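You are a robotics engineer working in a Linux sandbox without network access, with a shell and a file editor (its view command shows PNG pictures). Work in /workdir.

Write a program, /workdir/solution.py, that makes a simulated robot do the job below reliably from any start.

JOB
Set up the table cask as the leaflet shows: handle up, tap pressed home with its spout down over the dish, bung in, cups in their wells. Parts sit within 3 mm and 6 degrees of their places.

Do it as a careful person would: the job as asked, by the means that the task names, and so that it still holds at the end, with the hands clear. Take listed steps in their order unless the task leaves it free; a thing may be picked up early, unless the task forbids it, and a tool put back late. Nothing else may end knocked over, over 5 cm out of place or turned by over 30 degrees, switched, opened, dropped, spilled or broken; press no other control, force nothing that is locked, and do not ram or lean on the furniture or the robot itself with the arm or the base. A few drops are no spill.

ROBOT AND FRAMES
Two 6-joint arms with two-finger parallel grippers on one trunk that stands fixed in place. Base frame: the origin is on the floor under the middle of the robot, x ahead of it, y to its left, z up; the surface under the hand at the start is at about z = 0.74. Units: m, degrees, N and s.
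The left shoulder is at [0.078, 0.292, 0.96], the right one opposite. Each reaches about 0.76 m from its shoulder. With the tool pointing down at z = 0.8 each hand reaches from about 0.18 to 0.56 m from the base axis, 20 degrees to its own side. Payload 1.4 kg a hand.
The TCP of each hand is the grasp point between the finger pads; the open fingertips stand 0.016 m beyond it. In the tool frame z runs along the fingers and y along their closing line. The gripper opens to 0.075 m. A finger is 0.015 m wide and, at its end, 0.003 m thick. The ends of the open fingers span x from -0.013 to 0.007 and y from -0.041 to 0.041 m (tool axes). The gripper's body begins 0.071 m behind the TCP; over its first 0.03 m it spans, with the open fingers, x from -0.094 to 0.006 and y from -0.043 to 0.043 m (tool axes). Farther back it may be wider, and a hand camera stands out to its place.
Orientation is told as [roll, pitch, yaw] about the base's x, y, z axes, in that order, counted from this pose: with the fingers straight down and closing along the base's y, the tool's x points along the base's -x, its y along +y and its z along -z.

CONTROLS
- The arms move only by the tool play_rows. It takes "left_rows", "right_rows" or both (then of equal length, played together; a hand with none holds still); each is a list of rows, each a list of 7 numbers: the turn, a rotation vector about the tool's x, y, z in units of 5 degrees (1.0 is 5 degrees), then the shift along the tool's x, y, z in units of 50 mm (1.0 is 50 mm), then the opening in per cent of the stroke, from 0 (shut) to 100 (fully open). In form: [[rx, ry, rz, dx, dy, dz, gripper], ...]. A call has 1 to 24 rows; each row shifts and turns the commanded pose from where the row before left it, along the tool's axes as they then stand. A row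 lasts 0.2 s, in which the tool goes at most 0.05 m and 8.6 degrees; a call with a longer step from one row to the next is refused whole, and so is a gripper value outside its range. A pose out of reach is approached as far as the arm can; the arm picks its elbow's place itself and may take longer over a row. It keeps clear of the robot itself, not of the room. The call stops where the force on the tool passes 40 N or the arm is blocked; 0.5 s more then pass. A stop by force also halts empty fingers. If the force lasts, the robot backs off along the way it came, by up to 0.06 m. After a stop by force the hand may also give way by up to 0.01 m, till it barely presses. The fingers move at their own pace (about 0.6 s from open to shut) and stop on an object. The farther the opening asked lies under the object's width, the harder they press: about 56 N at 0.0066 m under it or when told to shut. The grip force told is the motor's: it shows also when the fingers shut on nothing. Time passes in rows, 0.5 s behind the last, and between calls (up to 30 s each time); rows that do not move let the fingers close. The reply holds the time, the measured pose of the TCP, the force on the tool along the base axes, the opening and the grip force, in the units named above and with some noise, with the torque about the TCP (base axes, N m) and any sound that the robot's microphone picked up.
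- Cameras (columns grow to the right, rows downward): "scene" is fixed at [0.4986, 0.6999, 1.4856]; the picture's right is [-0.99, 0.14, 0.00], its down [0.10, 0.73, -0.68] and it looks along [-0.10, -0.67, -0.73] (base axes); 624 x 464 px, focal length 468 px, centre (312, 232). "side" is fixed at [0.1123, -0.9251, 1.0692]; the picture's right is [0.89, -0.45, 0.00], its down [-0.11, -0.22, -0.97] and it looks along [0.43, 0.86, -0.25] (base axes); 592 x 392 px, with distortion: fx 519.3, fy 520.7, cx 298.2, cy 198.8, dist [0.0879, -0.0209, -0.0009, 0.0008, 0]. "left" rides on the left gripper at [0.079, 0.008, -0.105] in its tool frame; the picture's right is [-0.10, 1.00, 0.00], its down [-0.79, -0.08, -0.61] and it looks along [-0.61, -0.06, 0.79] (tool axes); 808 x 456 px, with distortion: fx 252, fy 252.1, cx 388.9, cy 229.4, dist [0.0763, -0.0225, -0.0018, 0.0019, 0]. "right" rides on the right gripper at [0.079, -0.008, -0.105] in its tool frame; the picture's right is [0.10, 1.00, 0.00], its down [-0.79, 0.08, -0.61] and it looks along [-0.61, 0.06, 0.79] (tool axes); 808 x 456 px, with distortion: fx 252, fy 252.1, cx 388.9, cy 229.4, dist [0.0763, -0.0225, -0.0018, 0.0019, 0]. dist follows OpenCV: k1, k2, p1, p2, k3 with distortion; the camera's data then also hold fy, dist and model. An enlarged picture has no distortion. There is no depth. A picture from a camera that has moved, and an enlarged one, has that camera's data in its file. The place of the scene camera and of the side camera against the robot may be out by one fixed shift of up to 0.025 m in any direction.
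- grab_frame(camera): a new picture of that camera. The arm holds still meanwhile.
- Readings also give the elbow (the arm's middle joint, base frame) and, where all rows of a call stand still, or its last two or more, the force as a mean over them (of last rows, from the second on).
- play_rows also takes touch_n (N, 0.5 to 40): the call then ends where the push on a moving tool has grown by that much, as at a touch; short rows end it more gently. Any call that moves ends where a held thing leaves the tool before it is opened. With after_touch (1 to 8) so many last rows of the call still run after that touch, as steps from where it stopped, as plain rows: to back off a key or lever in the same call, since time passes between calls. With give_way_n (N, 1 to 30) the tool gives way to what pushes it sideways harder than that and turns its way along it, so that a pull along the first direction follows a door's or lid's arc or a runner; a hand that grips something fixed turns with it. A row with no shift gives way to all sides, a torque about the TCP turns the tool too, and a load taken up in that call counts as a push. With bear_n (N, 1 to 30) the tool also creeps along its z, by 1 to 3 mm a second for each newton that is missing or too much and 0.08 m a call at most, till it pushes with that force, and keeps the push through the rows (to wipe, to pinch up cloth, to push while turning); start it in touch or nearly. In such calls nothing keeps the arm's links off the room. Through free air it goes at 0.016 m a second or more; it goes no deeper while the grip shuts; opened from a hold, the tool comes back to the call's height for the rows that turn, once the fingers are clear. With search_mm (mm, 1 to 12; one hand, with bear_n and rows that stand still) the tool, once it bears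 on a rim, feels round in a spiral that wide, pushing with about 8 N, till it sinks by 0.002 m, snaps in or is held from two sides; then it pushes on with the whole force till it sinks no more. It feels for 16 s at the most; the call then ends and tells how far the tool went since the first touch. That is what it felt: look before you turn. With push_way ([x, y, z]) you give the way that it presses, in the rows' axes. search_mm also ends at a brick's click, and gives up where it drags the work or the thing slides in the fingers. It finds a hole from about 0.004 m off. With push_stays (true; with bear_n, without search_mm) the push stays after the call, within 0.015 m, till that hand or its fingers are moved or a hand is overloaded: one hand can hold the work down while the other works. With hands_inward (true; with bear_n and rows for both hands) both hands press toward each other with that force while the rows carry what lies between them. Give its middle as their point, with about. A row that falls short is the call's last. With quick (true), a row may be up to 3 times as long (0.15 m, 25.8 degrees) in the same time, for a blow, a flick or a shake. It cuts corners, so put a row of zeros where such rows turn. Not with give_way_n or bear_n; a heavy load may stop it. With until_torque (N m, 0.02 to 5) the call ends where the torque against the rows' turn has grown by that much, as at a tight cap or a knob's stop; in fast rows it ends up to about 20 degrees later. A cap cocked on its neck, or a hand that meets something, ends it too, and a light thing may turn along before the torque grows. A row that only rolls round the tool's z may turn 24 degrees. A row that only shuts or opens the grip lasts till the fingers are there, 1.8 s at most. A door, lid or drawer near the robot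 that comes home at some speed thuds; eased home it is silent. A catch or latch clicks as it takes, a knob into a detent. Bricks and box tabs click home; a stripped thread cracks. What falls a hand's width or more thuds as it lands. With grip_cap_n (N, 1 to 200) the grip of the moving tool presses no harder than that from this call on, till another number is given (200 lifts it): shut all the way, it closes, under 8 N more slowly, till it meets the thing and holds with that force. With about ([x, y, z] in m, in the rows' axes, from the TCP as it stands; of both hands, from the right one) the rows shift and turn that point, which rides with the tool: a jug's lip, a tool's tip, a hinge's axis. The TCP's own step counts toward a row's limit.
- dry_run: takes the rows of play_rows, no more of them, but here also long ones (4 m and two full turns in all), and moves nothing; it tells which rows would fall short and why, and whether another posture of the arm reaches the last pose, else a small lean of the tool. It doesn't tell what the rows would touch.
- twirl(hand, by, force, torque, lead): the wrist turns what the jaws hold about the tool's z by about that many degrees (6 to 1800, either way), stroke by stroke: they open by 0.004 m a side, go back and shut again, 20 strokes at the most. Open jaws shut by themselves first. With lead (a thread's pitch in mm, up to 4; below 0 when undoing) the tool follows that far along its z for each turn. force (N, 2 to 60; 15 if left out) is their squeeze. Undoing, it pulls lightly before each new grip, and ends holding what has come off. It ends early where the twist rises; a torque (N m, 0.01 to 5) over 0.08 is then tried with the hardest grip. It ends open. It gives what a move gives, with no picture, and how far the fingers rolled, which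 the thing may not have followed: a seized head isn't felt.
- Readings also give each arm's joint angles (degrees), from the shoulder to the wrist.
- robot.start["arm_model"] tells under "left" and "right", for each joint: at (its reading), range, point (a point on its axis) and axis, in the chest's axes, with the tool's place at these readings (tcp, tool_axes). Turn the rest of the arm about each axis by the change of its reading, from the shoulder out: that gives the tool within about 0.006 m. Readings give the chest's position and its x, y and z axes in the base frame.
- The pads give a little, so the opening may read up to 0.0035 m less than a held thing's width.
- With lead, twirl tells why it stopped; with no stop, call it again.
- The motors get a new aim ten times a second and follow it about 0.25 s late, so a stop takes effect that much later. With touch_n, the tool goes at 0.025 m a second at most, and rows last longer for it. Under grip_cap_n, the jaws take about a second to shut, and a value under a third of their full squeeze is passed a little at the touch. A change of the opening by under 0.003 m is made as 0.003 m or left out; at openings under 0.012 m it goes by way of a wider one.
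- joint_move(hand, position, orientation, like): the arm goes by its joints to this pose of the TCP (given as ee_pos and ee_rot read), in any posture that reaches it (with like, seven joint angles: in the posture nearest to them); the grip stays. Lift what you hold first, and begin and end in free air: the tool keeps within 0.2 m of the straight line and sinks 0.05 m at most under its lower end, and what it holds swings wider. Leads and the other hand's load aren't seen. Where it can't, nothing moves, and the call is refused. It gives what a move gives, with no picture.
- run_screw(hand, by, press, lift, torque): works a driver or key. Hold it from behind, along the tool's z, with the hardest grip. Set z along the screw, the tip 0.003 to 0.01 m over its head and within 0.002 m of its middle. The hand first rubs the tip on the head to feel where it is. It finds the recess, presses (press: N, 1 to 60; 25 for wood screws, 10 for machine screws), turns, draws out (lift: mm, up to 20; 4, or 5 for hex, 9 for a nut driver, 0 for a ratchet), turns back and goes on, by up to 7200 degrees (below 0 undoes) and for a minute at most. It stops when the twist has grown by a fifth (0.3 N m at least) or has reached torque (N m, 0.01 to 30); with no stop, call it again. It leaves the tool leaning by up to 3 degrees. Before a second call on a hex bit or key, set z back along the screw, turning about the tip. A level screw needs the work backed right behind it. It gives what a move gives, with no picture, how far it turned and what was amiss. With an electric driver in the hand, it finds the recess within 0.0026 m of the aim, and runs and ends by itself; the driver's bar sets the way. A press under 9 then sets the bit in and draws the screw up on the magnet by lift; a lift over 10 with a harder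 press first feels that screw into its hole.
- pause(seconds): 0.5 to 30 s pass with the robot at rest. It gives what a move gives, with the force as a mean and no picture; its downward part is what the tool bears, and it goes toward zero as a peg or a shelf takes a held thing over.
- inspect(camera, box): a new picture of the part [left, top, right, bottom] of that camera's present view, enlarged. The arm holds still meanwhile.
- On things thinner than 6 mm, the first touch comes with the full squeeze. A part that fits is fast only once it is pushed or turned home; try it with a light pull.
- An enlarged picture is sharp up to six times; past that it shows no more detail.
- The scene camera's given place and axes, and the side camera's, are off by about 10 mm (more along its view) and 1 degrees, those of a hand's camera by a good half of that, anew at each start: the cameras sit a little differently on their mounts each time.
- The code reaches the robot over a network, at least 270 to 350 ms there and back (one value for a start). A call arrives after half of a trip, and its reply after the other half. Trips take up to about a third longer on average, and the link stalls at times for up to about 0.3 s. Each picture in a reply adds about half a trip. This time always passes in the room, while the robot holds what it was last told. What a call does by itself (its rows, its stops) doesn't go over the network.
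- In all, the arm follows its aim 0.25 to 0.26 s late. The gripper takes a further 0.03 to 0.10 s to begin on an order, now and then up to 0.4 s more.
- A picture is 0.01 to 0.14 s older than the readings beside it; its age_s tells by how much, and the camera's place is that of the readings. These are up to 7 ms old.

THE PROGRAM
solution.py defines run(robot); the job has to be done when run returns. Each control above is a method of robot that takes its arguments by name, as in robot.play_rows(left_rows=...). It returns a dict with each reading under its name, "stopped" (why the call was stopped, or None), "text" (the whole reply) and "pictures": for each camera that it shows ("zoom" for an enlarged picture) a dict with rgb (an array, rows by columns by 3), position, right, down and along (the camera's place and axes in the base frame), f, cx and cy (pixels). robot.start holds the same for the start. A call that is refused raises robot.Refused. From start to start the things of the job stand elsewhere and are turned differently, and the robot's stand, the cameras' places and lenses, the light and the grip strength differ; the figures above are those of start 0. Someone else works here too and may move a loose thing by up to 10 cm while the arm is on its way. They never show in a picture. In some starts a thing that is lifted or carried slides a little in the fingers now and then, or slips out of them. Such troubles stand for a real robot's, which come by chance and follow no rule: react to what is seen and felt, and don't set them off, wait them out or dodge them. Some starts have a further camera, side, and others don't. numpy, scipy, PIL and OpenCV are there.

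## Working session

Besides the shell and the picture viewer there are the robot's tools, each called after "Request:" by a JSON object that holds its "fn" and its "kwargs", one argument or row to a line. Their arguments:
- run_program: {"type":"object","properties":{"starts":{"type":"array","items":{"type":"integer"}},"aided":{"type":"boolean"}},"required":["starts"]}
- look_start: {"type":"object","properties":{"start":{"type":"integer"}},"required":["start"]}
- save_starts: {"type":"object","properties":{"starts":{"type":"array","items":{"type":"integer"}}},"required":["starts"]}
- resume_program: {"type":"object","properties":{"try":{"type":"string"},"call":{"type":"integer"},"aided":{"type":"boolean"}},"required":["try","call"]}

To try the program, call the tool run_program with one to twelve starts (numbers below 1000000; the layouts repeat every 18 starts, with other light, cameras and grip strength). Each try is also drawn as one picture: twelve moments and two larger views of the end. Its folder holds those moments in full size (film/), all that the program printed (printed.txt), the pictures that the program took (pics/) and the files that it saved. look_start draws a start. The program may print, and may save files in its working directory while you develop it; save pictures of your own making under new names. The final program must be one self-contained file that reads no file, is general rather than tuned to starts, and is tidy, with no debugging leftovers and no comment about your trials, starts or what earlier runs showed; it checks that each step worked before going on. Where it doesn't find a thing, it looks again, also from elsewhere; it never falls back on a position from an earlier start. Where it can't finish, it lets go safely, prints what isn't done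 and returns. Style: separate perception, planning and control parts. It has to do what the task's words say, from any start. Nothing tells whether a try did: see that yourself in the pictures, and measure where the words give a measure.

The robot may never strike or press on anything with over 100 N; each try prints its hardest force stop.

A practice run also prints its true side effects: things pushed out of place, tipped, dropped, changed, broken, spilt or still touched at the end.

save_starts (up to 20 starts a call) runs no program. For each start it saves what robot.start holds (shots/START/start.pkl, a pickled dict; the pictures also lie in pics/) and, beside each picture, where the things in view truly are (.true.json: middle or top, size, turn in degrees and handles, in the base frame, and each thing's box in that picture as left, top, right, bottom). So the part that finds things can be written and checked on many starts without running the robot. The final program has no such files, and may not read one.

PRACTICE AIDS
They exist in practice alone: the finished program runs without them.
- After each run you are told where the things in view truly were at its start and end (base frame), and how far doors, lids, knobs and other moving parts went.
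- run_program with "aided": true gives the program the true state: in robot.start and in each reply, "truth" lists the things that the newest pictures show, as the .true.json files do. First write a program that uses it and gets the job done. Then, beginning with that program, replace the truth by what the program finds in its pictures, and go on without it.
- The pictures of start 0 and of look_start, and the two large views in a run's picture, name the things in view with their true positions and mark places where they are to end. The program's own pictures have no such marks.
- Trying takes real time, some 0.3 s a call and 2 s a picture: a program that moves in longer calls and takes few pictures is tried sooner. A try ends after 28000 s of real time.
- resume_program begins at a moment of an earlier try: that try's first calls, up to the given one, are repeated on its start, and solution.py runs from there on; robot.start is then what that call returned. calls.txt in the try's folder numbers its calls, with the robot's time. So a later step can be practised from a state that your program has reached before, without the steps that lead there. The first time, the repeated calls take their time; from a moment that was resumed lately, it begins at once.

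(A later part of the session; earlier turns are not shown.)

```bash
cd /workdir && cat src/80_job.py
```

```text
# ======================================================================================
# The job
# ======================================================================================

LOOKOUTS = [(0.5, 0.25), (0.5, -0.25), (0.62, 0.45), (0.62, -0.45), (0.3, 0.3), (0.3, -0.3), (0.68, 0.1),
            (0.68, -0.1), (0.35, 0.05), (0.45, 0.55), (0.45, -0.55)]
TRIES = 14


class Job:
    def __init__(self, robot):
        self.robot = robot
        self.world = World(robot.start)
        self.eyes = Eyes(robot, self.world)
        self.finder = Finder(self.world, self.eyes)
        self.planner = Planner(self.world)
        self.towing = Towing(self.world, self.planner)
        self.hands = Hands(robot, self.world, self.eyes, self.planner)
        self.seats = []
        self.homes = {}
        self.setbacks = 0

    def missing(self):
        return [thing for thing in self.world.things if not thing.known]

    def look_out(self, x, y):
        """Points the nearer free hand at a spot of the table. Gives its camera, or None."""
        point = np.array([x, y, TABLE_Z])
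        for limb in sorted(self.world.limbs, key=lambda limb: norm(limb.root[:3, 3] - point)):
            q = None if limb.held else self.planner.viewpoint(limb, point)
            if q is not None:
                self.hands.arms[limb].jaws(STROKE)
                self.hands.travel(limb, q)
                return self.world.hand_cameras[limb]
        return None

    def search(self, spots=()):
        """Looks for all that is missing: from where the cameras are, then from over spots of the table."""
        sought = self.missing()
        self.finder.hints = list(spots)
        self.finder.scan(self.world.cameras)
        lookouts = iter(LOOKOUTS)
        for count in range(len(LOOKOUTS)):
            if not self.missing():
                break
            spot = self.finder.hints.pop(0) if self.finder.hints and count % 3 != 2 else next(lookouts)
            camera = self.look_out(*spot)
            if camera:
                self.finder.scan([camera])
                self.hands.park(camera.limb)
            if count == 1 and self.missing():
                self.finder.scan(self.world.fixed_cameras)
        for base in map(self.world.one, (PLINTH, RACK)):
            if base.known:
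                self.homes.setdefault(base, base.T)
        cask = self.world.one(CASK)
        if cask in sought and cask.known:
            self.look_out(*cask.middle[:2])
            self.eyes.find_handle(cask)

    def survey(self):
        for limb, arm in self.hands.arms.items():
            self.eyes.find_mount(limb)
            arm.take_over()
        self.search()

    def find_again(self, thing):
        """Searches for a lost thing; one that is still in the jaws is first set down with care."""
        limb = thing.limb
        if limb and self.hands.arms[limb].holds():
            if self.eyes.track(thing, self.eyes.shots(thing, rim=40 * MM), GREAT_UPSETS):
                return
            move = self.planner.move_aside(thing)
            if move:
                self.hands.put_down(thing, move, by_sight=False)
        spot = thing.middle[:2]
        thing.set_on(None)
        thing.tumbled = thing.kind.mass > 0
        for lost in [thing, *self.world.riders(thing)]:
            lost.known = False
        self.homes.pop(thing, None)
        self.search([spot])
        for seat in self.seats:
            if seat.holds(thing, 3):
                thing.set_on(seat.base)

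    def recover(self, trouble):
        """Gets both hands into free air, and what is known back in step with the room."""
        strayed = [trouble.thing] if isinstance(trouble, Strayed) else []
        for limb, arm in self.hands.arms.items():
            if arm.exit is not None:
                arm.relax()
                if not limb.held:
                    arm.jaws(limb.opening + 2 * JAW_ROOM)
                arm.withdraw(LIFT)
            if limb.held and limb.held not in strayed:
                arm.rest(1)
                if not arm.holds() or limb.held in self.eyes.look(limb.held):
                    strayed.append(limb.held)
        for thing in strayed:
            self.find_again(thing)

    def attempt(self, step, *arguments):
        """Runs a step and tells whether it went through; if not, makes ready for another try."""
        trouble = None
        for _ in range(4):
            try:
                self.recover(trouble) if trouble else step(*arguments)
                return trouble is None
            except (Trouble, self.robot.Refused) as error:
                trouble = error
                self.setbacks += 4 if isinstance(error, Stumped) else 1
        return False

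    def filler(self, seat):
        return next((thing for thing in self.world.all(seat.kind) if seat.holds(thing)), None)

    def make_room(self, base):
        """Slides the plinth or the rack a little if its work is out of easy reach."""
        tasks = (self.towing.rack_tasks() if base.kind is RACK else
                 self.towing.plinth_tasks(self.seats, [seat for seat in self.seats if not self.filler(seat)]))
        tow = self.towing.plan(base, self.homes[base], tasks)
        if tow:
            self.empty_hands()
            self.hands.tow(base, *tow)

    def empty_hands(self, but=None):
        for limb in self.world.limbs:
            if limb.held and limb.held is not but:
                move = self.planner.move_aside(limb.held)
                if move is None:
                    raise Stumped(f'no room for the {limb.held.kind.name}')
                self.hands.put_down(limb.held, move)

    def fetch(self, thing):
        """Moves a thing to a handier part of the table."""
        if not thing.limb:
            move = self.planner.move_aside(thing)
            if move is None:
                return
            self.hands.pick(thing, move)
        self.empty_hands()

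    def clear_the_way(self):
        """Fetches what the assembled parts would put out of reach."""
        for _ in range(5):
            things = self.planner.shut_in(self.seats)
            if not things:
                break
            self.attempt(self.fetch, things[0]) or self.attempt(self.empty_hands)

    def choose(self, seat):
        """The thing for a seat: one in a hand or half in the seat, else the handiest spare one."""
        spare = [thing for thing in self.world.all(seat.kind)
                 if thing.known and not any(other.holds(thing, 4) for other in self.seats if other is not seat)]
        return min(spare, default=None, key=lambda thing: (
            not thing.limb, not seat.holds(thing, 8),
            thing.T[0, 3] if seat.kind is SADDLE else norm(thing.middle - seat.T[:3, 3])))

    def unload_saddles(self, cradle):
        """Lifts the cask, so that a saddle that has given way under it can right itself."""
        cask = self.world.one(CASK)
        self.empty_hands()
        move = self.planner.next_move(cask, cradle)
        if move is None:
            raise Stumped('no way to lift the cask')
        self.hands.pick(cask, move)
        self.hands.check_cradle()

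    def fill(self, seat):
        cradle = next(other for other in self.seats if other.kind is CASK)
        if seat in cradle.needs and cradle.holds(self.world.one(CASK), 15):
            return self.unload_saddles(cradle)
        thing, move = self.choose(seat), None
        if thing is None:
            self.search()
            raise Stumped(f'no {seat.kind.name} in sight')
        self.empty_hands(but=thing)
        for _ in range(10):
            move = self.planner.next_move(thing, seat, move)
            if move is None:
                self.make_room(thing.base if thing.base is self.world.one(RACK) else self.world.one(PLINTH))
                raise Stumped(f'no way to bring the {thing.kind.name}')
            if thing.limb is not move.limb:
                self.hands.pick(thing, move)
            elif move.via:
                self.hands.put_down(thing, move)
            else:
                return (Tapping if seat.kind is TAP else Seating)(self.hands, thing, seat, move).run()

    def review(self):
        """Measures every seated thing once more, with both hands looking down on the plinth."""
        x, y = self.world.one(PLINTH).middle[:2]
        for limb in self.world.limbs:
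            self.hands.park(limb)
        self.look_out(x, y)
        for thing in self.world.riders(self.world.one(PLINTH)):
            self.hands.see(thing)

    def assemble(self):
        tries = dict.fromkeys(self.seats, 0)
        for _ in range(3):
            while True:
                seat = next((seat for seat in self.seats if not self.filler(seat) and tries[seat] < TRIES
                             and all(map(self.filler, seat.needs))), None)
                if seat is None:
                    break
                self.setbacks = 0
                self.attempt(self.fill, seat)
                tries[seat] += max(self.setbacks, 1)
            self.attempt(self.empty_hands)
            if self.attempt(self.review) and all(self.filler(seat) or tries[seat] >= TRIES for seat in self.seats):
                break

    def run(self):
        self.attempt(self.survey) or self.attempt(self.search)
        plinth, rack = self.world.one(PLINTH), self.world.one(RACK)
        if not plinth.known:
            return print('Not done: the plinth is nowhere to be seen.')
        self.seats = leaflet_steps(self.world)
        for base in (plinth, rack):
            if base.known:
                self.attempt(self.make_room, base) or self.attempt(self.make_room, base)
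        self.finish()

    def finish(self):
        self.clear_the_way()
        self.assemble()
        for limb in self.world.limbs:
            self.attempt(self.hands.park, limb)
        undone = [seat.kind.name for seat in self.seats if not self.filler(seat)]
        print('Not in place: ' + ', '.join(undone) if undone else 'The cask is set up.')


def run(robot):
    Job(robot).run()
```

```bash
cd /workdir && cat src/74_hands.py
```

```text
# ======================================================================================
# Control: taking, carrying, seating and leaving things
# ======================================================================================

GRIP_FORCES = {CUP: 30, DISH: 30}
TOW_FORCES = {PLINTH: (200, 4), RACK: (12, 1)}  # grip and pull
STAND_OFF = 9 * MM


class Hands:
    def __init__(self, robot, world, eyes, planner):
        self.world, self.eyes, self.planner = world, eyes, planner
        self.arms = {limb: Arm(robot, world, limb) for limb in world.limbs}

    def travel(self, limb, q):
        """Goes through free air to the true joint angles q."""
        arm = self.arms[limb]
        load = [apply(inverse(limb.T) @ thing.T, thing.kind.points) for thing in self.world.riders(limb)]
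        for _ in range(3):
            path = route(Space(self.world, limb), limb.q, q, limb.opening,
                         np.concatenate(load) if load else None, self.planner.rng)
            if path is None:
                raise Trouble('no way there')
            arm.follow(path[1:])
            if abs(limb.q - q).max() > 3 * DEG:
                arm.rest(1.5)
            if abs(limb.q - q).max() < 3 * DEG:
                return
            arm.take_over()
        raise Trouble('the arm does not follow')

    def park(self, limb):
        q = self.planner.park(limb)
        if joint_distance(limb.q, q) > 30 * MM:
            self.travel(limb, q)

    def see(self, thing, **options):
        """Measures a thing. Raises Strayed if it, or a large one near it, is not at its place."""
        for other in self.eyes.look(thing, **options):
            if other in self.eyes.look(other):
                raise Strayed(other)

    def check_cradle(self):
        """Measures the cask and the saddles, which may have given way."""
        for thing in [self.world.one(CASK), *self.world.all(SADDLE)]:
            thing.loosen(2, 4)
            self.see(thing)

    def grasp(self, thing, move, force=200):
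        """Shuts the jaws on a thing."""
        limb = move.limb
        arm = self.arms[limb]

        def tool(back):
            return shift(move.take_way * back) @ thing.T @ move.grasp

        arm.jaws(move.opening)
        self.travel(limb, arm.angles_for(tool(BACK_OFF)))
        if thing.base is None:
            thing.loosen(1, 3)
        self.see(thing)
        if not thing.limb and far_apart(move.start, thing.T, 20 * MM, 12 * DEG):
            raise Trouble(f'the {thing.kind.name} has moved')
        arm.exit = move.take_way
        arm.glide(tool(0.4 * BACK_OFF))
        self.see(thing, cameras=[self.world.hand_cameras[limb]])
        arm.glide(tool(0))
        arm.settle(tool(0), 2 * MM)
        arm.jaws(0, force)
        arm.rest()
        if not 0.7 * move.width - 6 * MM < limb.opening < move.width + 4 * MM or limb.opening < 0.8 * MM:
            raise Strayed(thing)

    def pick(self, thing, move):
        """Takes a thing from where it is, which may be the other hand."""
        limb, giver = move.limb, thing.limb
        arm = self.arms[limb]
        if not giver:
            self.park(self.world.other(limb))
        self.grasp(thing, move, GRIP_FORCES.get(thing.kind, 200))
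        if giver:
            self.arms[giver].jaws(giver.opening + 2 * JAW_ROOM + 2 * MM)
        thing.set_on(limb)
        thing.loosen(1.5, 3)
        arm.gripped = limb.opening
        arm.exit = giver.T[:3, 2] if giver else Z
        if tips_over(thing.kind, thing.T, move.grasp):
            arm.follow(arm.angles_for(tipping(thing.T) @ limb.T), BRISK)
            arm.exit = None
        else:
            arm.withdraw(LIFT)
        if giver:
            self.park(giver)
        self.see(thing)

    def release(self, limb, way, base=None):
        """Opens the hand and draws it back; what it held now rests on base, or on the table."""
        arm, thing = self.arms[limb], limb.held
        if thing:
            thing.set_on(limb if base is None else base)
            thing.loosen(1, 2)
            thing.set_on(base)
        arm.exit = way
        arm.jaws(limb.opening + 2 * JAW_ROOM + 2 * MM)
        arm.withdraw(BACK_OFF)

    def check_grip(self, thing, move):
        self.see(thing, spot=move.goal[:3, 3])
        if far_apart(inverse(move.grasp), thing.place.value, 4 * MM, 7 * DEG):
            raise Trouble(f'the {thing.kind.name} has slid in the fingers')

    def put_down(self, thing, move, by_sight=True):
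        """Leaves a held thing on the table, or holds it out for the other hand."""
        limb = thing.limb
        arm = self.arms[limb]
        moves = shift(Z * LIFT)[None]
        if tips_over(thing.kind, move.goal, move.grasp):
            moves = tipping(move.goal)[::-1]

        def tools(moves):
            return moves @ move.goal @ inverse(thing.place.value)

        self.park(self.world.other(limb))
        self.travel(limb, arm.angles_for(tools(np.eye(4) if move.in_air else moves[0])))
        if move.in_air:
            return self.see(thing)
        if by_sight:
            self.check_grip(thing, move)
        arm.exit = Z
        arm.follow(arm.angles_for(tools(moves)), BRISK)
        arm.glide(tools(at(0, 0, -3)), GENTLE)
        arm.relax()
        self.release(limb, move.leave_way)
        if by_sight:
            self.see(thing)

    def tow(self, base, handle, move):
        """Slides a base over the table by the thing handle, which is the base itself or stands in it."""
        limb = move.limb
        arm = self.arms[limb]
        grip, pull = TOW_FORCES[base.kind]
        self.park(self.world.other(limb))
        self.grasp(handle, move, grip)
        goal = move.goal @ inverse(handle.T) @ base.T
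        held = inverse(limb.T) @ base.T
        for _ in range(3):
            tool = goal @ inverse(base.T) @ limb.T
            arm.glide(tool, GENTLE, pull * unit(tool[:3, 3] - limb.T[:3, 3]))
            arm.relax()
            T = limb.T @ held
            base.put(shift(*T[:2, 3], TABLE_Z) @ spin(Z, yaw_of(T)), (3, 3, 0.5), (0.5, 0.5, 3))
            self.see(base)
            held = inverse(limb.T) @ base.T
            if not far_apart(base.T, goal, 5 * MM, 2.5 * DEG):
                break
        self.release(limb, move.leave_way)
        base.loosen(1, 1)
        self.see(base)


class Seating:
    """Puts the thing that a hand holds into its seat."""

    def __init__(self, hands, thing, seat, move):
        self.hands, self.thing, self.seat, self.move = hands, thing, seat, move
        self.limb = thing.limb
        self.arm = hands.arms[self.limb]
        self.place = inverse(seat.base.T) @ shift(-seat.up * seat.loose) @ move.goal

    def tool(self, height):
        return shift(self.seat.up * height) @ self.seat.base.T @ self.place @ inverse(self.thing.place.value)

    @property
    def tip(self):
        return apply(self.thing.place.value, self.seat.tip)

    @property
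    def height(self):
        return self.seat.height(self.thing)

    def see(self):
        self.hands.see(self.thing, spot=apply(self.seat.T, self.seat.tip))

    def approach(self):
        self.hands.travel(self.limb, self.arm.angles_for(self.tool(LIFT)))
        self.hands.check_grip(self.thing, self.move)
        if far_apart(self.move.goal, self.seat.base.T @ self.place, 20 * MM, 8 * DEG):
            raise Trouble(f'the {self.seat.base.kind.name} has moved')
        self.arm.exit = self.seat.up

    def enter(self):
        """Lines the thing up before the mouth of its seat and leads it a little way in."""
        arm, seat = self.arm, self.seat
        arm.glide(self.tool(seat.depth + STAND_OFF))
        for _ in range(6):
            arm.line_up(self.tool(seat.depth), self.tip, -seat.up, STAND_OFF, seat.slack)
            self.hands.check_grip(self.thing, self.move)
            if arm.line_up(self.tool(seat.depth), self.tip, -seat.up, STAND_OFF, seat.slack, 0) < 1.3 * seat.slack:
                break
        arm.advance(self.tip, -seat.up, self.height - max(seat.depth - 4 * MM, 0))

    def look_after_push(self):
        self.thing.loosen(0.3, 1)
        self.seat.base.loosen(0.5, 0.4)
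        self.see()

    def push_home(self):
        """Presses ever harder while the thing goes in. Tells whether it got far enough."""
        seat, height = self.seat, np.inf
        self.arm.snapped = False
        for force in seat.forces:
            self.arm.press(self.tool(0), self.tip, -force * seat.up)
            self.arm.relax()
            self.look_after_push()
            before, height = height, self.height
            home = height < seat.loose / 2 + 0.6 * MM and not seat.tight
            stuck = height > seat.depth - 1.5 * MM or height > max(before - 0.4 * MM, seat.loose + 2.5 * MM)
            if home or stuck or self.arm.snapped:
                break
        return height < seat.loose + 1.8 * MM

    def run(self):
        self.hands.park(self.hands.world.other(self.limb))
        self.approach()
        for _ in range(4):
            self.enter()
            if self.push_home() or self.seat.tight and self.height < self.seat.depth - 4 * MM:
                self.hands.release(self.limb, self.move.leave_way, self.seat.base)
                return self.hands.see(self.thing)
        raise Trouble(f'the {self.thing.kind.name} does not go in')


class Tapping(Seating):
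    """Presses the tap home while the other hand holds the cask down in its saddles and against it."""

    RAMP = np.r_[np.arange(1, 7) / 6, np.ones(10), np.arange(5, -1, -1) / 6][:, None]
    SHAKES = np.pad(SHAKING[:10], ((6, 6), (0, 0)))

    def __init__(self, hands, thing, seat, move):
        super().__init__(hands, thing, seat, move)
        self.cask, self.cradle = seat.base, seat.needs[0]
        self.helper = hands.arms[hands.world.other(self.limb)]
        self.hold = hands.planner.hold(self.helper.limb, thing)

    def push_home(self):
        """Pushes ever harder till the tap snaps in. Each push ebbs within its call, as a lasting one is stopped."""
        arm, helper, seat = self.arm, self.helper, self.seat
        held_at = helper.limb.q
        counter = counter_force(self.cask.T, helper.limb.T)
        most = most_force(helper.limb, held_at, counter)
        arm.snapped = False
        for force in seat.forces:
            q = arm.angles_for(self.tool(max(self.height - 1 * MM, 0)), self.tip)
            try:
                arm.play(arm.aims(q, 0, -self.RAMP * force * seat.up, self.tip) + self.SHAKES, helper,
                         helper.aims(held_at, 0, self.RAMP * min(force - 2.5, most) * counter - 3 * Z, PAD))
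            except Blocked:
                most *= 0.9
            self.look_after_push()
            if arm.snapped or self.cradle.errors(self.cask)[0] > 22 * MM or force > 10 and self.height > 5 * MM:
                return arm.snapped
        return self.height < 0.6 * MM

    def run(self):
        hands = self.hands
        if self.hold is None:
            raise Stumped('no way to hold the cask')
        hands.park(self.limb)
        hands.grasp(self.cask, self.hold)
        self.cask.loosen(1, 1)
        hands.see(self.cask)
        self.approach()
        for _ in range(3):
            self.enter()
            if self.push_home():
                break
            if not self.cradle.holds(self.cask, 3):
                raise Trouble('the cask gives way')
        else:
            raise Trouble('the tap does not go in')
        hands.release(self.limb, self.move.leave_way, self.cask)
        self.helper.relax()
        hands.release(self.helper.limb, self.hold.leave_way)
        hands.check_cradle()
        hands.see(self.thing)
```

```bash
cd /workdir && cat src/64_plan.py src/62_grasps.py
```

```text
class Stop:
    """A pose on a thing's way, with each arm's Stations for bringing it there and for taking it on.

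    In the air, giver holds the thing at the joint angles q.
    """

    def __init__(self, T, bring, take, cost=0.0, giver=None, q=None):
        self.T, self.bring, self.take, self.cost, self.giver, self.q = T, bring, take, cost, giver, q

    def least(self, grasps):
        return min(((take.costs + grasps.costs).min() for take in self.take.values()), default=np.inf)


class OneGrasp:
    """Stands for Stations where only the grasp k is of use."""

    def __init__(self, T, grasps, k):
        self.tools, self.ways = T @ grasps.tools, np.zeros((len(grasps.costs), 3))
        self.costs = np.where(np.arange(len(grasps.costs)) == k, 0, np.inf)


class Move:
    """One carry: an arm takes a thing with the grasp k at one stop and leaves it at the next.

    via are the stops between the first and the last one of the whole chain.
    """

    def __init__(self, limb, grasps, k, chain, cost):
        self.limb, self.cost, self.via, self.in_air = limb, cost, chain[1:-1], bool(chain[1].giver)
        self.width, self.opening = grasps.widths[k], grasps.openings[k]
        take, bring = chain[0].take[limb], chain[1].bring[limb]
        self.start = chain[0].T
        self.grasp, self.take_way = inverse(self.start) @ take.tools[k], take.ways[k]
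        self.goal, self.leave_way = bring.tools[k] @ inverse(self.grasp), bring.ways[k]


def counter_force(T, tools):
    """The force by which tools on the cask at T bear a unit push on the tap and keep the cask from tipping."""
    points = (inverse(T) @ tools @ shift(PAD))[..., :3, 3]
    return T[:3, 2] - np.multiply.outer((points[..., 1] - TAP_SEAT[1, 3]) / (112 * MM - points[..., 2]), Z)


def most_force(limb, q, force):
    """How many times a force the soft arm can put forth before it lags so far that it is stopped."""
    frames = limb.frames(q)
    J = jacobian(frames, (frames[..., 6, :, :] @ shift(PAD))[..., :3, 3])
    lags = np.einsum('...ij,...i->...j', J[..., :3, :], force) / STIFFNESS
    turned = norm(np.einsum('...ij,...j->...i', J[..., 3:, :], lags))
    room = np.where(lags > 0, JOINT_HIGH - q, q - JOINT_LOW) + np.sign(lags) * limb.zero.value + 2 * DEG
    return np.minimum(42 * DEG / turned, (np.minimum(room, 28 * DEG) / (abs(lags) + 1e-9)).min(-1))


class Planner:
    TABLE_COST = 4
    HANDOVER_COST = 8

    def __init__(self, world):
        self.world = world
        self.rng = np.random.default_rng(0)

    def park(self, limb):
        """Joint angles that keep an arm out of the other's way."""
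        return np.array([-limb.sign * 75, -15, 100, 80, 0, 0]) * DEG

    def space(self, limb, without=()):
        """An arm's space while the other one is parked."""
        return Space(self.world, limb, without, self.park(self.world.other(limb)))

    def viewpoint(self, limb, point):
        """Joint angles at which the hand points at a spot of the table from well above all things."""
        places = self.rng.uniform((0.24, point[1] - 0.2, 1.0), (0.5, point[1] + 0.2, 1.12), (400, 3))
        tools = frame(point - places, np.cross(Z, places - limb.root[:3, 3]), places)
        q = limb.solve(tools)
        fine = limb.margin(q) > 5 * DEG
        if not fine.any():
            return None
        free = Space(self.world, limb).clearance(q[fine], STROKE) >= FAR
        return q[fine][free][np.argmin(tools[fine][free, 2, 2])] if free.any() else None

    def stop(self, thing, T, grasps, up=Z, cost=0.0):
        stations = {limb: Stations(self.space(limb, [thing]), thing.kind, T, grasps, up,
                                   len(grasps.costs) - 1 if limb is thing.limb else None)
                    for limb in self.world.limbs}
        return Stop(T, stations, stations, cost)

    def hold(self, limb, tap):
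        """The Move by which an arm takes hold of the seated cask, well away from the tap's place."""
        cask = self.world.one(CASK)
        grasps = clear_of(cask_holds(), cask, self.world.riders(cask))
        stations = Stations(self.space(limb, [cask, tap]), CASK, cask.T, grasps, lift=0)
        k = np.flatnonzero(np.isfinite(stations.costs))
        if not len(k):
            return None
        q = limb.solve(stations.tools[k])
        balls = ball_centres(limb.frames(q))
        room = (norm(balls - apply(cask.T @ TAP_SEAT, [0, 0.03, 0.12])) - BALL_RADII).min(1)
        weakness = np.maximum(23 - most_force(limb, q, counter_force(cask.T, stations.tools[k])), 0)
        costs = stations.costs[k] + grasps.costs[k] + 60 * np.maximum(0.16 - room, 0) + 0.7 * weakness
        return Move(limb, grasps, k[costs.argmin()], [Stop(cask.T, {limb: stations}, {limb: stations})] * 2,
                    costs.min())

    def seat_stop(self, thing, seat, grasps):
        """The stop at a seat. One arm has the tap by its barrel while the other holds the cask."""
        if seat.kind is not TAP:
            return self.stop(thing, shift(seat.up * seat.loose) @ seat.T, grasps, seat.up)
        stations = {}
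        for limb in self.world.limbs:
            hold = self.hold(self.world.other(limb), thing)
            if hold:
                space = Space(self.world, limb, [thing], hold.limb.solve(hold.goal @ hold.grasp), [hold.width])
                stations[limb] = Stations(space, TAP, seat.T, grasps, seat.up,
                                          len(grasps.costs) - 1 if limb is thing.limb else None)
                most = np.nan_to_num(most_force(limb, limb.solve(stations[limb].tools), -seat.up))
                weakness = 3 * (1 - grasps.tools[:, 2, 2] ** 2) + 0.6 * np.maximum(42 - most, 0)
                stations[limb].costs += np.where(grasps.widths > 14 * MM, hold.cost + weakness, np.inf)
        return Stop(seat.T, stations, stations)

    def handover(self, thing, grasps, k, giver, q):
        """The stop where the giver, at the joint angles q, holds a thing out with the grasp k."""
        tool = giver.frames(q)[6]
        T = tool @ inverse(grasps.tools[k])
        taker = self.world.other(giver)
        space = Space(self.world, taker, [thing], q, [grasps.widths[k], grasps.openings[k]])
        return Stop(T, {giver: OneGrasp(T, grasps, k)},
                    {taker: Stations(space, thing.kind, T, grasps, tool[:3, 2])}, self.HANDOVER_COST, giver, q)

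    def table_stops(self, thing, goal, grasps, haste=1, rest=None):
        """Stops on free parts of the table: first the roomy ones and, with haste, those on the way."""
        kind = thing.kind
        if rest is None:
            rest = min(kind.stands, key=lambda stand: angle_between(stand[2, :3], thing.T[2, :3]))
        spots = np.c_[self.rng.uniform((0.28, -0.5), (0.62, 0.5), (600, 2)), np.full(600, TABLE_Z + 0.02)]
        room = np.full(len(spots), 0.12)
        for other in self.world.known():
            if not other.goes_with(thing):
                local = apply(inverse(other.T), spots)
                room = np.min([room] + [solid.distance(local) for solid in other.kind.solids], 0)
        detour = norm(spots - thing.middle) + norm(spots - goal[:3, 3])
        order = np.argsort((0.3 + 0.7 * haste) * detour - 5 * room + self.rng.uniform(0, 0.3, len(spots)))
        for spot in spots[order[room[order] > 0.8 * kind.radius + 15 * MM]]:
            T = (shift(*spot[:2], TABLE_Z) @ spin(Z, self.rng.uniform(0, 2 * np.pi))
                 @ shift(-apply(rest, kind.middle) * [1, 1, 0]) @ rest)
            yield self.stop(thing, T, grasps, cost=self.TABLE_COST)

    def air_stops(self, thing, grasps, stops):
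        """Handovers from grasps that can be had at one of the stops to grasps that suit the goal."""
        givers = [(limb, take.costs + grasps.costs) for stop in stops if stop is not stops[1]
                  for limb, take in stop.take.items() if np.isfinite(take.costs).any()]
        while givers and thing.kind is not CASK:
            giver, costs = givers[int(len(givers) * self.rng.uniform() ** 3)]
            taker = self.world.other(giver)
            wanted = stops[1].bring[taker].costs if taker in stops[1].bring else np.zeros(len(costs))
            k, j = (np.argmin(c + self.rng.uniform(0, 5, len(c)))
                    for c in (costs, np.where(np.isfinite(wanted), wanted, 99) + grasps.costs))
            tools = pose(Rotation.random(300, self.rng).as_matrix(),
                         self.rng.uniform((0.3, -0.08, 0.92), (0.5, 0.08, 1.1), (300, 3)))
            q = giver.solve(tools)
            met = tools @ inverse(grasps.tools[k]) @ grasps.tools[j]
            ease = np.minimum(giver.margin(q), taker.margin(taker.solve(met)))
            q = q[np.argmax(ease)]
            if ease.max() > 8 * DEG and self.space(giver, [thing]).clearance(q[None], STROKE)[0] >= FAR:
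                yield self.handover(thing, grasps, k, giver, q)
            else:
                yield Stop(None, {}, {})

    def first_stop(self, thing):
        """The thing's grasps, the one that holds it now being the last, and the stop where it is."""
        grasps = clear_of(grasps_of(thing.kind), thing, self.world.riders(thing))
        holder = thing.limb
        if not holder:
            first = self.stop(thing, thing.T, grasps)
            if thing.kind.radius < SMALL and first.least(grasps) > 13:
                grasps = sum((askew(self.space(limb, [thing]), thing, grasps, self.rng)
                              for limb in self.world.limbs), grasps)
                first = self.stop(thing, thing.T, grasps)
            return grasps, first
        grasps = grasps + Grasps([inverse(thing.place.value)], [holder.opening + 2 * MM], 0, 0.2)
        first = self.handover(thing, grasps, len(grasps.costs) - 1, holder, holder.q)
        first.take[holder] = first.bring[holder]
        return grasps, first

    def next_move(self, thing, seat, before=None):
        """The first carry of the cheapest chain that brings a thing to a seat, or None.

        The stops of the Move before are tried first.
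        """
        grasps, first = self.first_stop(thing)
        stops = [first, self.seat_stop(thing, seat, grasps)]
        floor = stops[0].least(grasps) + stops[1].least(grasps)
        if not np.isfinite(floor):
            return None
        for stop in before.via if before else ():
            if not stop.giver:
                stops.append(self.stop(thing, stop.T, grasps, cost=stop.cost))
            else:
                unlike = norm((stop.T @ grasps.tools - stop.giver.frames(stop.q)[6]).reshape(-1, 16))
                for k in {unlike.argmin(), len(unlike) - 1 if stop.giver is thing.limb else unlike.argmin()}:
                    stops.append(self.handover(thing, grasps, k, stop.giver, stop.q))

        def carries(a, b):
            return {limb: a.take[limb].costs + b.bring[limb].costs + grasps.costs + b.cost + 0.1
                    for limb in a.take if limb in b.bring}

        on_table = self.table_stops(thing, seat.T, grasps)
        known = {}
        for batch in range(12):
            for a, b in itertools.product(stops, stops):
                if (a, b) not in known:
                    known[a, b] = min((c.min() for c in carries(a, b).values()), default=np.inf)
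            lengths = np.array([[known[a, b] for b in stops] for a in stops])
            total, after = dijkstra(lengths.T, indices=1, return_predecessors=True)
            if total[0] < max(floor + 8 + 5 * batch, before.cost if before else 0):
                break
            stops += itertools.islice(on_table, 12)
            stops += itertools.islice(self.air_stops(thing, grasps, stops), 20 * (batch > 0))
        if after[0] < 0:
            return None
        chain = [0]
        while chain[-1] != 1:
            chain.append(after[chain[-1]])
        limb, costs = min(carries(first, stops[chain[1]]).items(), key=lambda item: item[1].min())
        return Move(limb, grasps, costs.argmin(), [stops[k] for k in chain], total[0])

    def move_aside(self, thing, rest=None):
        """The Move that leaves a thing on a free and handy part of the table, or None.

        A held thing that can't be stood there is brought down just as it hangs in the fingers.
        """
        grasps, first = self.first_stop(thing)
        moves = []
        for count, stop in enumerate(itertools.islice(self.table_stops(thing, thing.T, grasps, 0, rest), 120)):
            for limb in [thing.limb] if thing.limb else self.world.limbs:
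                costs = (first.take[limb].costs + stop.bring[limb].costs + grasps.costs
                         + 2 * min(stop.least(grasps), 50))
                if np.isfinite(costs.min()):
                    moves.append(Move(limb, grasps, costs.argmin(), [first, stop], costs.min()))
            if len(moves) > 12 or moves and count > 40:
                break
        if not moves and thing.limb and rest is None:
            hanging = frame(-Z, Y) @ thing.place.value
            lowest = min(apply(hanging, thing.kind.points)[:, 2].min(), -FINGERTIP - 1 * MM)
            return self.move_aside(thing, shift(-lowest * Z) @ hanging)
        return min(moves, key=lambda move: move.cost, default=None)

    def pick_cost(self, thing):
        grasps, first = self.first_stop(thing)
        return first.least(grasps)

    def shut_in(self, seats):
        """The small things that are far easier to take now than when the cask lies in its saddles."""
        small = [thing for thing in self.world.known() if thing.kind.radius < SMALL and not thing.base]
        with self.world.imagined():
            for thing, seat in zip([*self.world.all(SADDLE), self.world.one(CASK)],
                                   [seat for seat in seats if seat.kind in (SADDLE, CASK)]):
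                thing.mount(seat.base, seat.place, 1, 1)
            later = {thing: self.pick_cost(thing) for thing in small}
        return [thing for thing in small if later[thing] > 9 and later[thing] > self.pick_cost(thing) + 3]


# ======================================================================================
# Planning: grasps, and the moves that bring a thing to its seat
# ======================================================================================

JAW_ROOM = 8 * MM
BACK_OFF = 50 * MM
LIFT = 36 * MM
PAD = 9 * MM * Z


class Grasps:
    """Ways to hold a thing: poses of the tool in the thing's frame, widths of the jaws, costs,
    and the torques that they bear well."""

    def __init__(self, tools, widths, costs, holds):
        self.tools, self.widths = np.asarray(tools), np.asarray(widths)
        self.costs, self.holds = (np.broadcast_to(a, self.widths.shape) for a in (costs, holds))
        self.openings = np.minimum(self.widths + 2 * JAW_ROOM, STROKE)

    def __add__(self, other):
        return Grasps(*(np.concatenate([a, b]) for a, b in zip(self.arrays(), other.arrays())))

    def __getitem__(self, index):
        return Grasps(*(a[index] for a in self.arrays()))

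    def arrays(self):
        return self.tools, self.widths, self.costs, self.holds


def pinches(kind, point, across, widths, depth, best, cost, hold=0.2):
    """Grasps that close along across on a point, which lies depth beyond the TCP.

    All lengths are in millimetres. best is the direction that the fingers should rather point in.
    """
    tilts = np.arange(-180, 180, 9) * DEG
    pad = at(min(0, 0.45 * depth - 5), 0, depth)
    flips = spin(Z, np.array([0] if kind.round else [0, np.pi]))
    square = frame(best - across * (across @ best), across, np.array(point) * MM)
    tools = (square @ spin(Y, tilts)[:, None] @ flips @ inverse(pad)).reshape(-1, 4, 4)
    gap = body_gap(kind.solids, np.eye(4))
    found = np.full(len(tools), np.nan)
    for width in np.arange(widths[-1], widths[0] - 0.1, -1) * MM:
        found[hand_gap(gap, tools, width) > -0.6 * MM] = width
    costs = cost + 0.5 * np.repeat(tilts, len(flips)) ** 2
    grasps = Grasps(tools, found, costs, hold)[np.isfinite(found)]
    return grasps[hand_gap(gap, grasps.tools, grasps.openings) > 1.6 * MM]


def about_z(degrees):
    return turn(Z * degrees * DEG) @ X


@functools.cache
def cask_holds():
    """Grasps by which a hand holds the seated cask against the tap."""
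    rows = [((0, y, 32), turn(Y * a * DEG) @ X, [24], 11, -Y, (y - 56) / 5)
            for y in (57, 59, 61) for a in range(0, 180, 15)]
    rows += [((0, 82, z), about_z(a), [15.6], 4, turn(Z * a * DEG) @ -Y, 5 + abs(a) / 30 + (z - 78) / 10)
             for z in (78, 86) for a in (-45, -30, -15, 0, 15, 30, 45)]
    return functools.reduce(Grasps.__add__, (pinches(CASK, *row) for row in rows))


@functools.cache
def tow_grasps(kind):
    """Grasps by which a hand slides the plinth, or the rack by one of its saddles."""
    if kind is SADDLE:
        rows = [((x, 0, z), turn(X * a * DEG) @ Y, [12, 22], 7, -Z, abs(a) / 3 + x / 50)
                for x, z in ((0, 36), (26, 44)) for a in range(-20, 21, 5)]
        return functools.reduce(Grasps.__add__, (pinches(SADDLE, *row) for row in rows))
    walls = [((np.sign(x) * 123, y), X, 1) for x, y in CUP_WELLS] + [((0, -103.7), Y, 0)]
    tools = [at(*point, PLINTH_TOP - 7.5) @ frame(-Z, side * across) @ spin(Y, tilt * DEG) @ at(-1, 0, -15)
             for point, across, _ in walls for side in (1, -1) for tilt in (-20, -10, 0, 10, 20)]
    return Grasps(tools, np.full(len(tools), 13.5 * MM), np.repeat([wall[2] for wall in walls], 10), 1)


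@functools.cache
def grasps_of(kind):
    rows = {
        SADDLE: [((x, 0, z), Y, [12], depth, -Z, cost) for x, z, depth, cost in (
            (0, 33, 4, 0), (26, 41, 4, 0.3), (41, 58, 4, 0.8), (45, 65, 9, 1.5))]
        + [((0, 0, 17), Z, [54], 10, Y, 3)],
        CASK: [((0, 82, z), about_z(a), [15.6], 4, turn(Z * a * DEG) @ -(Y + Z), abs(a) / 40 + (z - 80) / 40)
               for z in (82, 92, 102) for a in (-30, -15, 0, 15, 30)]
        + [((0, -20, z), about_z(a), [24], 11, -Z, (z - 146) / 3, 0.05)
           for z in (146, 147.5, 149) for a in range(0, 180, 15)],
        TAP: [((0, 0, z), about_z(a), [18], depth, -Z, depth / 8)
              for z in (10, 13) for depth in (7, 9.5) for a in (30, 45, 60, 80, 100, 120, 135, 150)]
        + [((0, 0, 34), about_z(a), [18], depth, -Z, abs(a) / 30) for depth in (6, 9) for a in (-30, -15, 0, 15, 30)]
        + [((x, 19, 28), Z, [4.3], 11, -Y, 0.5) for x in (-8, 0, 8)]
        + [((0, 0, 37), about_z(a), [18], 11, -Z, 3) for a in (80, 100)]
        + [((0, -0.6, 28), about_z(a), [47, 49], 11, -Z, 3) for a in (80, 90, 100)]
        + [((0, 0, 14.5), Z, [51], 9, -Y, 1.5)],
        DISH: [((0, 0, 18), X, [48], 10, -Z, 0), ((0, 0, 11), X, [48], 7, -Z, 0.5)],
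        CUP: [((0, 0, z), X, [40, 45], depth, -Z, cost) for z, depth, cost in ((40, 3, 0), (42, 8, 0.3), (43, 11, 1.5))],
        BUNG: [((0, 0, z), X, [22], depth, -Z, cost) for z, depth, cost in ((23, 9, 0), (24.5, 11, 1))]
        + [((0, 0, 5), X, [12.5], 11, Z, 1)],
    }[kind]
    return functools.reduce(Grasps.__add__, (pinches(kind, *row) for row in rows))


def clear_of(grasps, thing, riders):
    """The grasps of a thing that keep off what it bears."""
    for rider in riders:
        gap = body_gap(rider.kind.solids, inverse(thing.T) @ rider.T)
        grasps = grasps[hand_gap(gap, grasps.tools, grasps.openings) > 3 * MM]
    return grasps


def askew(space, thing, grasps, rng, count=60000):
    """The grasps, turned a little at random, that best fit into an arm's space.

    The thing turns to suit as the jaws shut.
    """
    kind, grasps = thing.kind, grasps[rng.integers(len(grasps.costs), size=count)]
    square = thing.T @ kind.same[rng.integers(len(kind.same), size=count)] @ grasps.tools @ shift(PAD)
    leans = turn(rng.uniform(-25, 25, (count, 3)) * rng.uniform(0.2, 1, (count, 3)) * DEG)
    tools = shift(rng.uniform(0, 1.5 * MM, (count, 1)) * Z) @ square @ pose(leans) @ shift(-PAD)
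    off = np.arccos(leans[:, 1, 1]) / (24 * DEG)
    turned = Grasps(inverse(thing.T) @ tools, grasps.widths + 5 * MM * off, grasps.costs + 1 + 8 * off, grasps.holds)
    q = space.limb.solve(tools)
    margins = space.limb.margin(q)
    k = np.flatnonzero((margins > 0) & (tools[:, 2, 2] < -0.2))
    gaps = np.minimum(space.clearance(q[k], turned.openings[k]),
                      hand_gap(body_gap(kind.solids, thing.T), tools[k], turned.openings[k]))
    k, gaps = k[gaps > 1.6 * MM], gaps[gaps > 1.6 * MM]
    return turned[k[np.argsort(turned.costs[k] + effort(q[k], margins[k], gaps))[:30]]]


def effort(q, margins, gaps):
    """The cost of working at joint angles so near to their limits and to other things."""
    return (10 / (1 + margins / (2 * DEG)) + 0.4 * np.sum(q[:, 3:] ** 2 * [0.3, 1, 0.3], 1)
            + 8 * MM / np.maximum(gaps, 1.2 * MM))


def tips_over(kind, T, grasp):
    """Whether this is the upright cask held by its handle, which would swing in the jaws if lifted."""
    return (kind is CASK and T[2, 2] > 0.9) & (grasp[..., 1, 3] > 55 * MM)


def tipping(T):
    """Moves that tip the upright cask over on the table till its handle is nearly on top, then lift it."""
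    middle = apply(T, 70 * MM * Z)
    turns = shift(middle) @ pose(turn(np.outer(np.linspace(0, 72, 9) * DEG, T[:3, 0]))) @ shift(-middle)
    lowest = apply(turns @ T, CASK.points)[..., 2].min(1)
    moves = shift(np.outer(lowest[0] - lowest + 2 * MM, Z)) @ turns
    return np.r_[moves[1:], [shift(Z * LIFT) @ moves[-1]]]


class Stations:
    """For each grasp, the best way for one arm to take or leave a thing at the pose T.

    The thing comes and goes along up. The open hand comes and goes along ways. costs are infinite
    where there is no way. held is the grasp that the arm has already, which may come closer to things.
    """

    def __init__(self, space, kind, T, grasps, up=Z, held=None, lift=LIFT):
        self.space, self.T = space, T
        count = len(grasps.costs)
        tools = ((T @ kind.same)[:, None] @ grasps.tools).reshape(-1, 4, 4)
        openings, widths = (np.tile(a, len(kind.same)) for a in (grasps.openings, grasps.widths))
        self.least = np.tile(np.where(np.arange(count) == held, -0.5 * MM, 1.2 * MM), len(kind.same))
        costs = self.rate(tools, openings, np.zeros(len(tools)))
        levers = norm((apply(T, kind.middle) - tools[:, :3, 3])[:, :2])
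        tipped = np.tile(tips_over(kind, T, grasps.tools), len(kind.same))
        for share in (1, 0.5):
            costs = self.rate(shift(up * lift * share) @ tools, widths, costs)
        if tipped.any():
            moves = tipping(T)[2::2]
            if min(gap(moves @ T, kind.points).min() for gap in space.gaps) < 6 * MM:
                costs[tipped] = np.inf
            for move in moves:
                costs = np.where(tipped, self.rate(move @ tools, widths, np.where(tipped, costs, np.inf)), costs)
            levers[tipped] = 0
        ways = np.zeros((len(tools), 3))
        best = np.full(len(tools), np.inf)
        for rise in (0, 1, 9):
            way = unit(rise * Z - tools[:, :3, 2])
            tried = np.where(costs + 0.1 * rise ** 0.5 < best - 0.2, costs + 0.1 * rise ** 0.5, np.inf)
            for share in (1, 0.5, 0.25):
                tried = self.rate(shift(way * BACK_OFF * share) @ tools, openings, tried,
                                  body_gap(kind.solids, T))
            ways[tried < best], best = way[tried < best], np.minimum(tried, best)
        best += (levers * kind.mass * norm(GRAVITY) / np.tile(grasps.holds, len(kind.same))) ** 2
        pick = best.reshape(-1, count).argmin(0) * count + np.arange(count)
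        self.tools, self.ways, self.costs = tools[pick], ways[pick], best[pick]

    def rate(self, tools, openings, costs, own_gap=None):
        """The costs, raised to those of having the tool at these poses."""
        limb = self.space.limb
        costs = costs.copy()
        k = np.flatnonzero(np.isfinite(costs))
        q = limb.solve(tools[k])
        margins = limb.margin(q)
        costs[k[margins <= 0]] = np.inf
        k, q, margins = k[margins > 0], q[margins > 0], margins[margins > 0]
        if len(k):
            gaps = self.space.clearance(q, openings[k])
            if own_gap:
                gaps = np.minimum(gaps, hand_gap(own_gap, tools[k], openings[k]))
            costs[k] = np.maximum(costs[k], np.where(gaps > self.least[k], effort(q, margins, gaps), np.inf))
        return costs
```

```bash
cd /workdir && cat dev/lg.sh; cat dev/dbg.py; tail -30 runs/025_start20/printed.txt; for s in 8 20 21 7 10 11 14; do wc -l runs/025_start$s/log.txt; done
```

```text
#!/bin/bash
# lg.sh RUN [from-pattern] : condensed log
grep -v "mark 0" /workdir/runs/$1/log.txt | sed 's/np.float64//g; s/array//g; s/; the commanded pose is now the measured one//; s/  */ /g' | awk -v p="${2:-.}" '$0~p{f=1} f' | cut -c1-${W:-190}
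import time, traceback
from PIL import Image
np.set_printoptions(precision=3,suppress=True,linewidth=170)
NAMES={'cask plinth':PLINTH,'cask saddle':SADDLE,'table cask':CASK,'wooden bung':BUNG,'drip dish':DISH,'tasting cup':CUP,'brass tap':TAP,'tap block':BLOCK,'saddle rack':RACK}
class D: job=None; n=0; t=0; calls=0; log=None; reply=None; t0=time.time(); rocks=0
def log(*a):
    if D.log is None: D.log=open('log.txt','w')
    print(f'{D.calls:4d} {D.t:6.0f}',*a,file=D.log,flush=True)
def say(*a): log(*a); print(D.calls,*a)
def tw(A,B): return (pose_twist(inverse(A)@B)/np.repeat([MM,DEG],3)).round(1)
def wrap(cls,name):
    old=getattr(cls,name)
    def deco(f): setattr(cls,name,lambda s,*a,**k:f(lambda:old(s,*a,**k),s,*a,**k))
    return deco
def save(camera,picture,tag=''):
    w=D.job.world; im=np.ascontiguousarray(picture.rgb.copy()); scr=w.screens(camera); C=inverse(camera.T)
    for th in w.known():
        o=Outline(th.kind.mesh,C@th.T,picture,scr(th),300)
        if len(o)==0: continue
        off,st=edge_peaks(picture,o,3); good=(st*np.exp(-0.5*off**2)).max(1)>0.15
        for u,g in zip(o.pixels,good): cv2.circle(im,tuple(np.round(u*16).astype(int)),12,(0,255,0) if g else (255,0,255),-1,cv2.LINE_AA,4)
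    Image.fromarray(im).save(f'v{D.calls:04d}{tag}_{camera.name}.jpg',quality=85)
def dump(tag=''):
    import pickle
    w=D.job.world; ix=lambda b:None if b is None else ('L',w.limbs.index(b)) if isinstance(b,Limb) else ('T',w.things.index(b))
    pickle.dump(dict(f=w.filter.save(),things=[(ix(t.base),t.known) for t in w.things],limbs=[(l.aim,l.reading,l.torques,l.opening) for l in w.limbs],homes={w.things.index(k):v for k,v in D.job.homes.items()},
        start=D.start,arms=[(a.droop,a.friction,a.grip,a.gripped,a.exit) for a in D.job.hands.arms.values()],calls=D.calls),open(f'w{D.calls:04d}{tag}.pkl','wb'))
class Proxy:
    def __init__(s,r): s.r=r; s.start=r.start; s.Refused=r.Refused
    def __getattr__(s,k):
        def f(**kw):
            r=getattr(s.r,k)(**kw); D.calls+=1; D.t=r.get('t',D.t)
            if k!='inspect': D.reply=r
            if r.get('stopped'): log('STOPPED',k,r['stopped'].replace('stopped in row','row').split(';')[0][:90])
            for l in r['text'].split('\n'):
                if 'sound' in l.lower() or 'heard' in l.lower(): log('SOUND',l[:100])
            return r
        return f
@wrap(Eyes,'track')
def _(old,s,thing,shots,upsets):
    T=thing.T; m=old(); main=len(upsets)>2
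    if main and (m is None or m<0.8 or far_apart(T,thing.T,4*MM,6*DEG)) or m==0: log('    track',thing.kind.name,'main' if main else 'mark',m and round(m,2),[c.name for c,_ in shots],tw(T,thing.T))
    if main and m is not None and m<0.7:
        for c,p in shots: save(c,p)
    return m
@wrap(Finder,'identify')
def _(old,s,things,camera,middle):
    th=old(); log('  identify',camera.name,things[-1].kind.name,middle[:2],'->',th and (th.kind.name,th.middle,round(yaw_of(th.T)/DEG),th.T[2,:3].round(1))); return th
@wrap(Job,'survey')
def _(old,s):
    old(); out=''
    for t in s.robot.start.get('truth',[]):
        if t['name'] in NAMES:
            d=[norm((x.middle-t['centre'])[:2]) for x in s.world.all(NAMES[t['name']]) if x.known]
            if not d or min(d)>0.008: out+=f" {t['name']} {d and round(min(d)*1e3)}"
    say('survey missing',[t.kind.name for t in s.missing()],'off:',out)
    for c in s.world.cameras: save(c,s.eyes.zoom(c),'s')
    dump('s')
@wrap(Job,'fetch')
def _(old,s,thing): log('FETCH',thing.kind.name,thing.middle); old(); log('  fetched',thing.middle)
@wrap(Hands,'put_down')
def _(old,s,thing,move,by_sight=True): old(); log('  put down',thing.kind.name,'air' if move.in_air else 'table',tw(move.goal,thing.T))
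@wrap(Arm,'follow')
def _(old,s,path,*a,**k):
    q0=s.limb.q; old(); d=(s.limb.q-path[-1])/DEG
    if abs(d).max()>3: log('    lag',s.limb.name,d.round(1),'path',(np.r_[[q0],path[-3:]]/DEG).round().astype(int).tolist(),D.reply['text'].split('\n')[0][:150])
@wrap(Hands,'grasp')
def _(old,s,thing,move,*a):
    try: old()
    except Strayed: log('    missed? opening',round(move.limb.opening/MM,1),tw(thing.T@move.grasp,move.limb.T)); raise
@wrap(Eyes,'find_handle')
def _(old,s,cask): T=cask.T; old(); log('  find_handle',tw(T,cask.T))
@wrap(Tapping,'push_home')
def _(old,s):
    l=s.helper.limb; log('    helper',l.name,'most',round(most_force(l,l.q,counter_force(s.cask.T,l.T))),l.T[:3,2].round(1),'pusher',round(most_force(s.limb,s.limb.q,-s.seat.up))); dump('p'); n=D.pushes=0; r=old()
    say('tap',r,'at',s.seat.forces[D.pushes-1],'N drift',round(s.cradle.errors(s.cask)[0]/MM)); return r
@wrap(Job,'recover')
def _(old,s,trouble): dump('t'); D.troubles=getattr(D,'troubles',0)+1; log('TROUBLE',trouble,'@',[f.name for f in traceback.extract_tb(trouble.__traceback__) if f.name not in('_','<lambda>')][-3:]); return old()
@wrap(Job,'fill')
def _(old,s,seat):
    log('FILL',seat.kind.name,seat.T[:3,3]); dump(); old()
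    th=min(s.world.all(seat.kind),key=lambda t:seat.errors(t)[0]); e=seat.errors(th); log('  =>',f'{e[0]/MM:.1f} mm {e[1]/DEG:.1f} deg',tw(seat.T,th.T))
    if not seat.holds(th): log('off',seat.kind.name,tw(seat.T,th.T))
@wrap(Planner,'next_move')
def _(old,s,thing,seat,before=None):
    t=time.time(); m=old()
    log('  plan',m and (m.limb.name,''.join('A' if x.giver else 'T' for x in m.via),round(m.cost,1),round(m.width/MM),(m.grasp[:3,3]/MM).round(),m.grasp[:3,2].round(1)),f'{time.time()-t:.0f}s'); return m
@wrap(Hands,'pick')
def _(old,s,thing,move): old(); log('  picked',round(move.limb.opening/MM,1),tw(move.grasp,inverse(thing.place.value)))
@wrap(Hands,'tow')
def _(old,s,base,handle,move):
    T=base.T; g=move.goal@inverse(handle.T)@T; log('TOW',base.kind.name,tw(T,g),move.limb.name,move.width); old(); say('towed',base.kind.name,tw(T,g)[[0,1,5]],'got',tw(T,base.T)[[0,1,5]])
@wrap(Arm,'rock')
def _(old,s,*a): D.rocks+=1; return old()
@wrap(Arm,'line_up')
def _(old,s,tool,point,way,gap,tol,tries=10):
    n=D.rocks; m=old()
    if tries: D.last=f'    line_up J{s.lead_joint(point,way)+1} {D.rocks-n} rocks {m/MM:.2f}'
    else: log(D.last,f'seen {m/MM:.2f}')
    return m
@wrap(Seating,'look_after_push')
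def _(old,s):
    old(); w=s.hands.world; pl=w.one(PLINTH); x=''; D.pushes=getattr(D,'pushes',0)+1
    if s.seat.kind is TAP: x=f" cask {tw(pl.T@CASK_SEAT,s.seat.base.T)} sad {[round(float(np.arcsin((inverse(pl.T)@t.T)[1,2])/DEG),1) for t in w.all(SADDLE)]}"
    log('    pushed',tw(s.seat.base.T@s.place,s.thing.T),x)
def slim(st):
    st={k:v for k,v in st.items() if k!='text'}; st['pictures']={k:{**p,'rgb':p['rgb'].shape} for k,p in st['pictures'].items()}; return st
def fat(st):
    st=dict(st); st['pictures']={k:{**p,'rgb':np.zeros(p['rgb'],np.uint8)} for k,p in st['pictures'].items()}; return st
def restore(j,d):
    w=j.world; w.filter.restore(d['f'])
    for t,(b,k) in zip(w.things,d['things']):
        t.known=k; t.base=None if b is None else (w.limbs if b[0]=='L' else w.things)[b[1]]
        if t.limb: t.limb.held=t
    for l,v in zip(w.limbs,d['limbs']): l.aim,l.reading,l.torques,l.opening=v
    for a in j.hands.arms.values(): a.grip=0 if a.limb.held else 100*a.limb.opening/STROKE; a.gripped=a.limb.opening
    for a,v in zip(j.hands.arms.values(),d.get('arms',[])): a.droop,a.friction,a.grip,a.gripped,a.exit=v
    j.homes={w.things[k]:v for k,v in d['homes'].items()}; j.seats=leaflet_steps(w); D.calls=d['calls']
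STATE=None
def experiment(j): j.finish()
def run(robot):
    p=Proxy(robot)
    if STATE:
        import pickle,base64,zlib
        d=pickle.loads(zlib.decompress(base64.b64decode(STATE))); D.start=d['start']; p.start=fat(D.start); D.job=j=Job(p); restore(j,d)
    else: D.start=slim(robot.start); D.job=j=Job(p)
    try: experiment(j) if STATE else j.run()
    finally:
        say('errors',' '.join(f"{s.kind.name[:3]} {min(s.errors(t) for t in j.world.all(s.kind))[0]/MM:.1f}/{min(s.errors(t) for t in j.world.all(s.kind))[1]/DEG:.1f}" for s in j.seats),f'troubles {getattr(D,"troubles",0)} t {D.t:.0f} real {time.time()-D.t0:.0f}')
47 survey missing [] off:  cask saddle 9 cask saddle 9 wooden bung 8 drip dish 9 brass tap 9 tap block 8
79 towed saddle rack [-1.6 36.7 22.9] got [-2.9 32.1 21.6]
728 tap True at 34 N drift 12
495 runs/025_start8/log.txt
451 runs/025_start20/log.txt
595 runs/025_start21/log.txt
153 runs/025_start7/log.txt
224 runs/025_start10/log.txt
539 runs/025_start11/log.txt
811 runs/025_start14/log.txt
```

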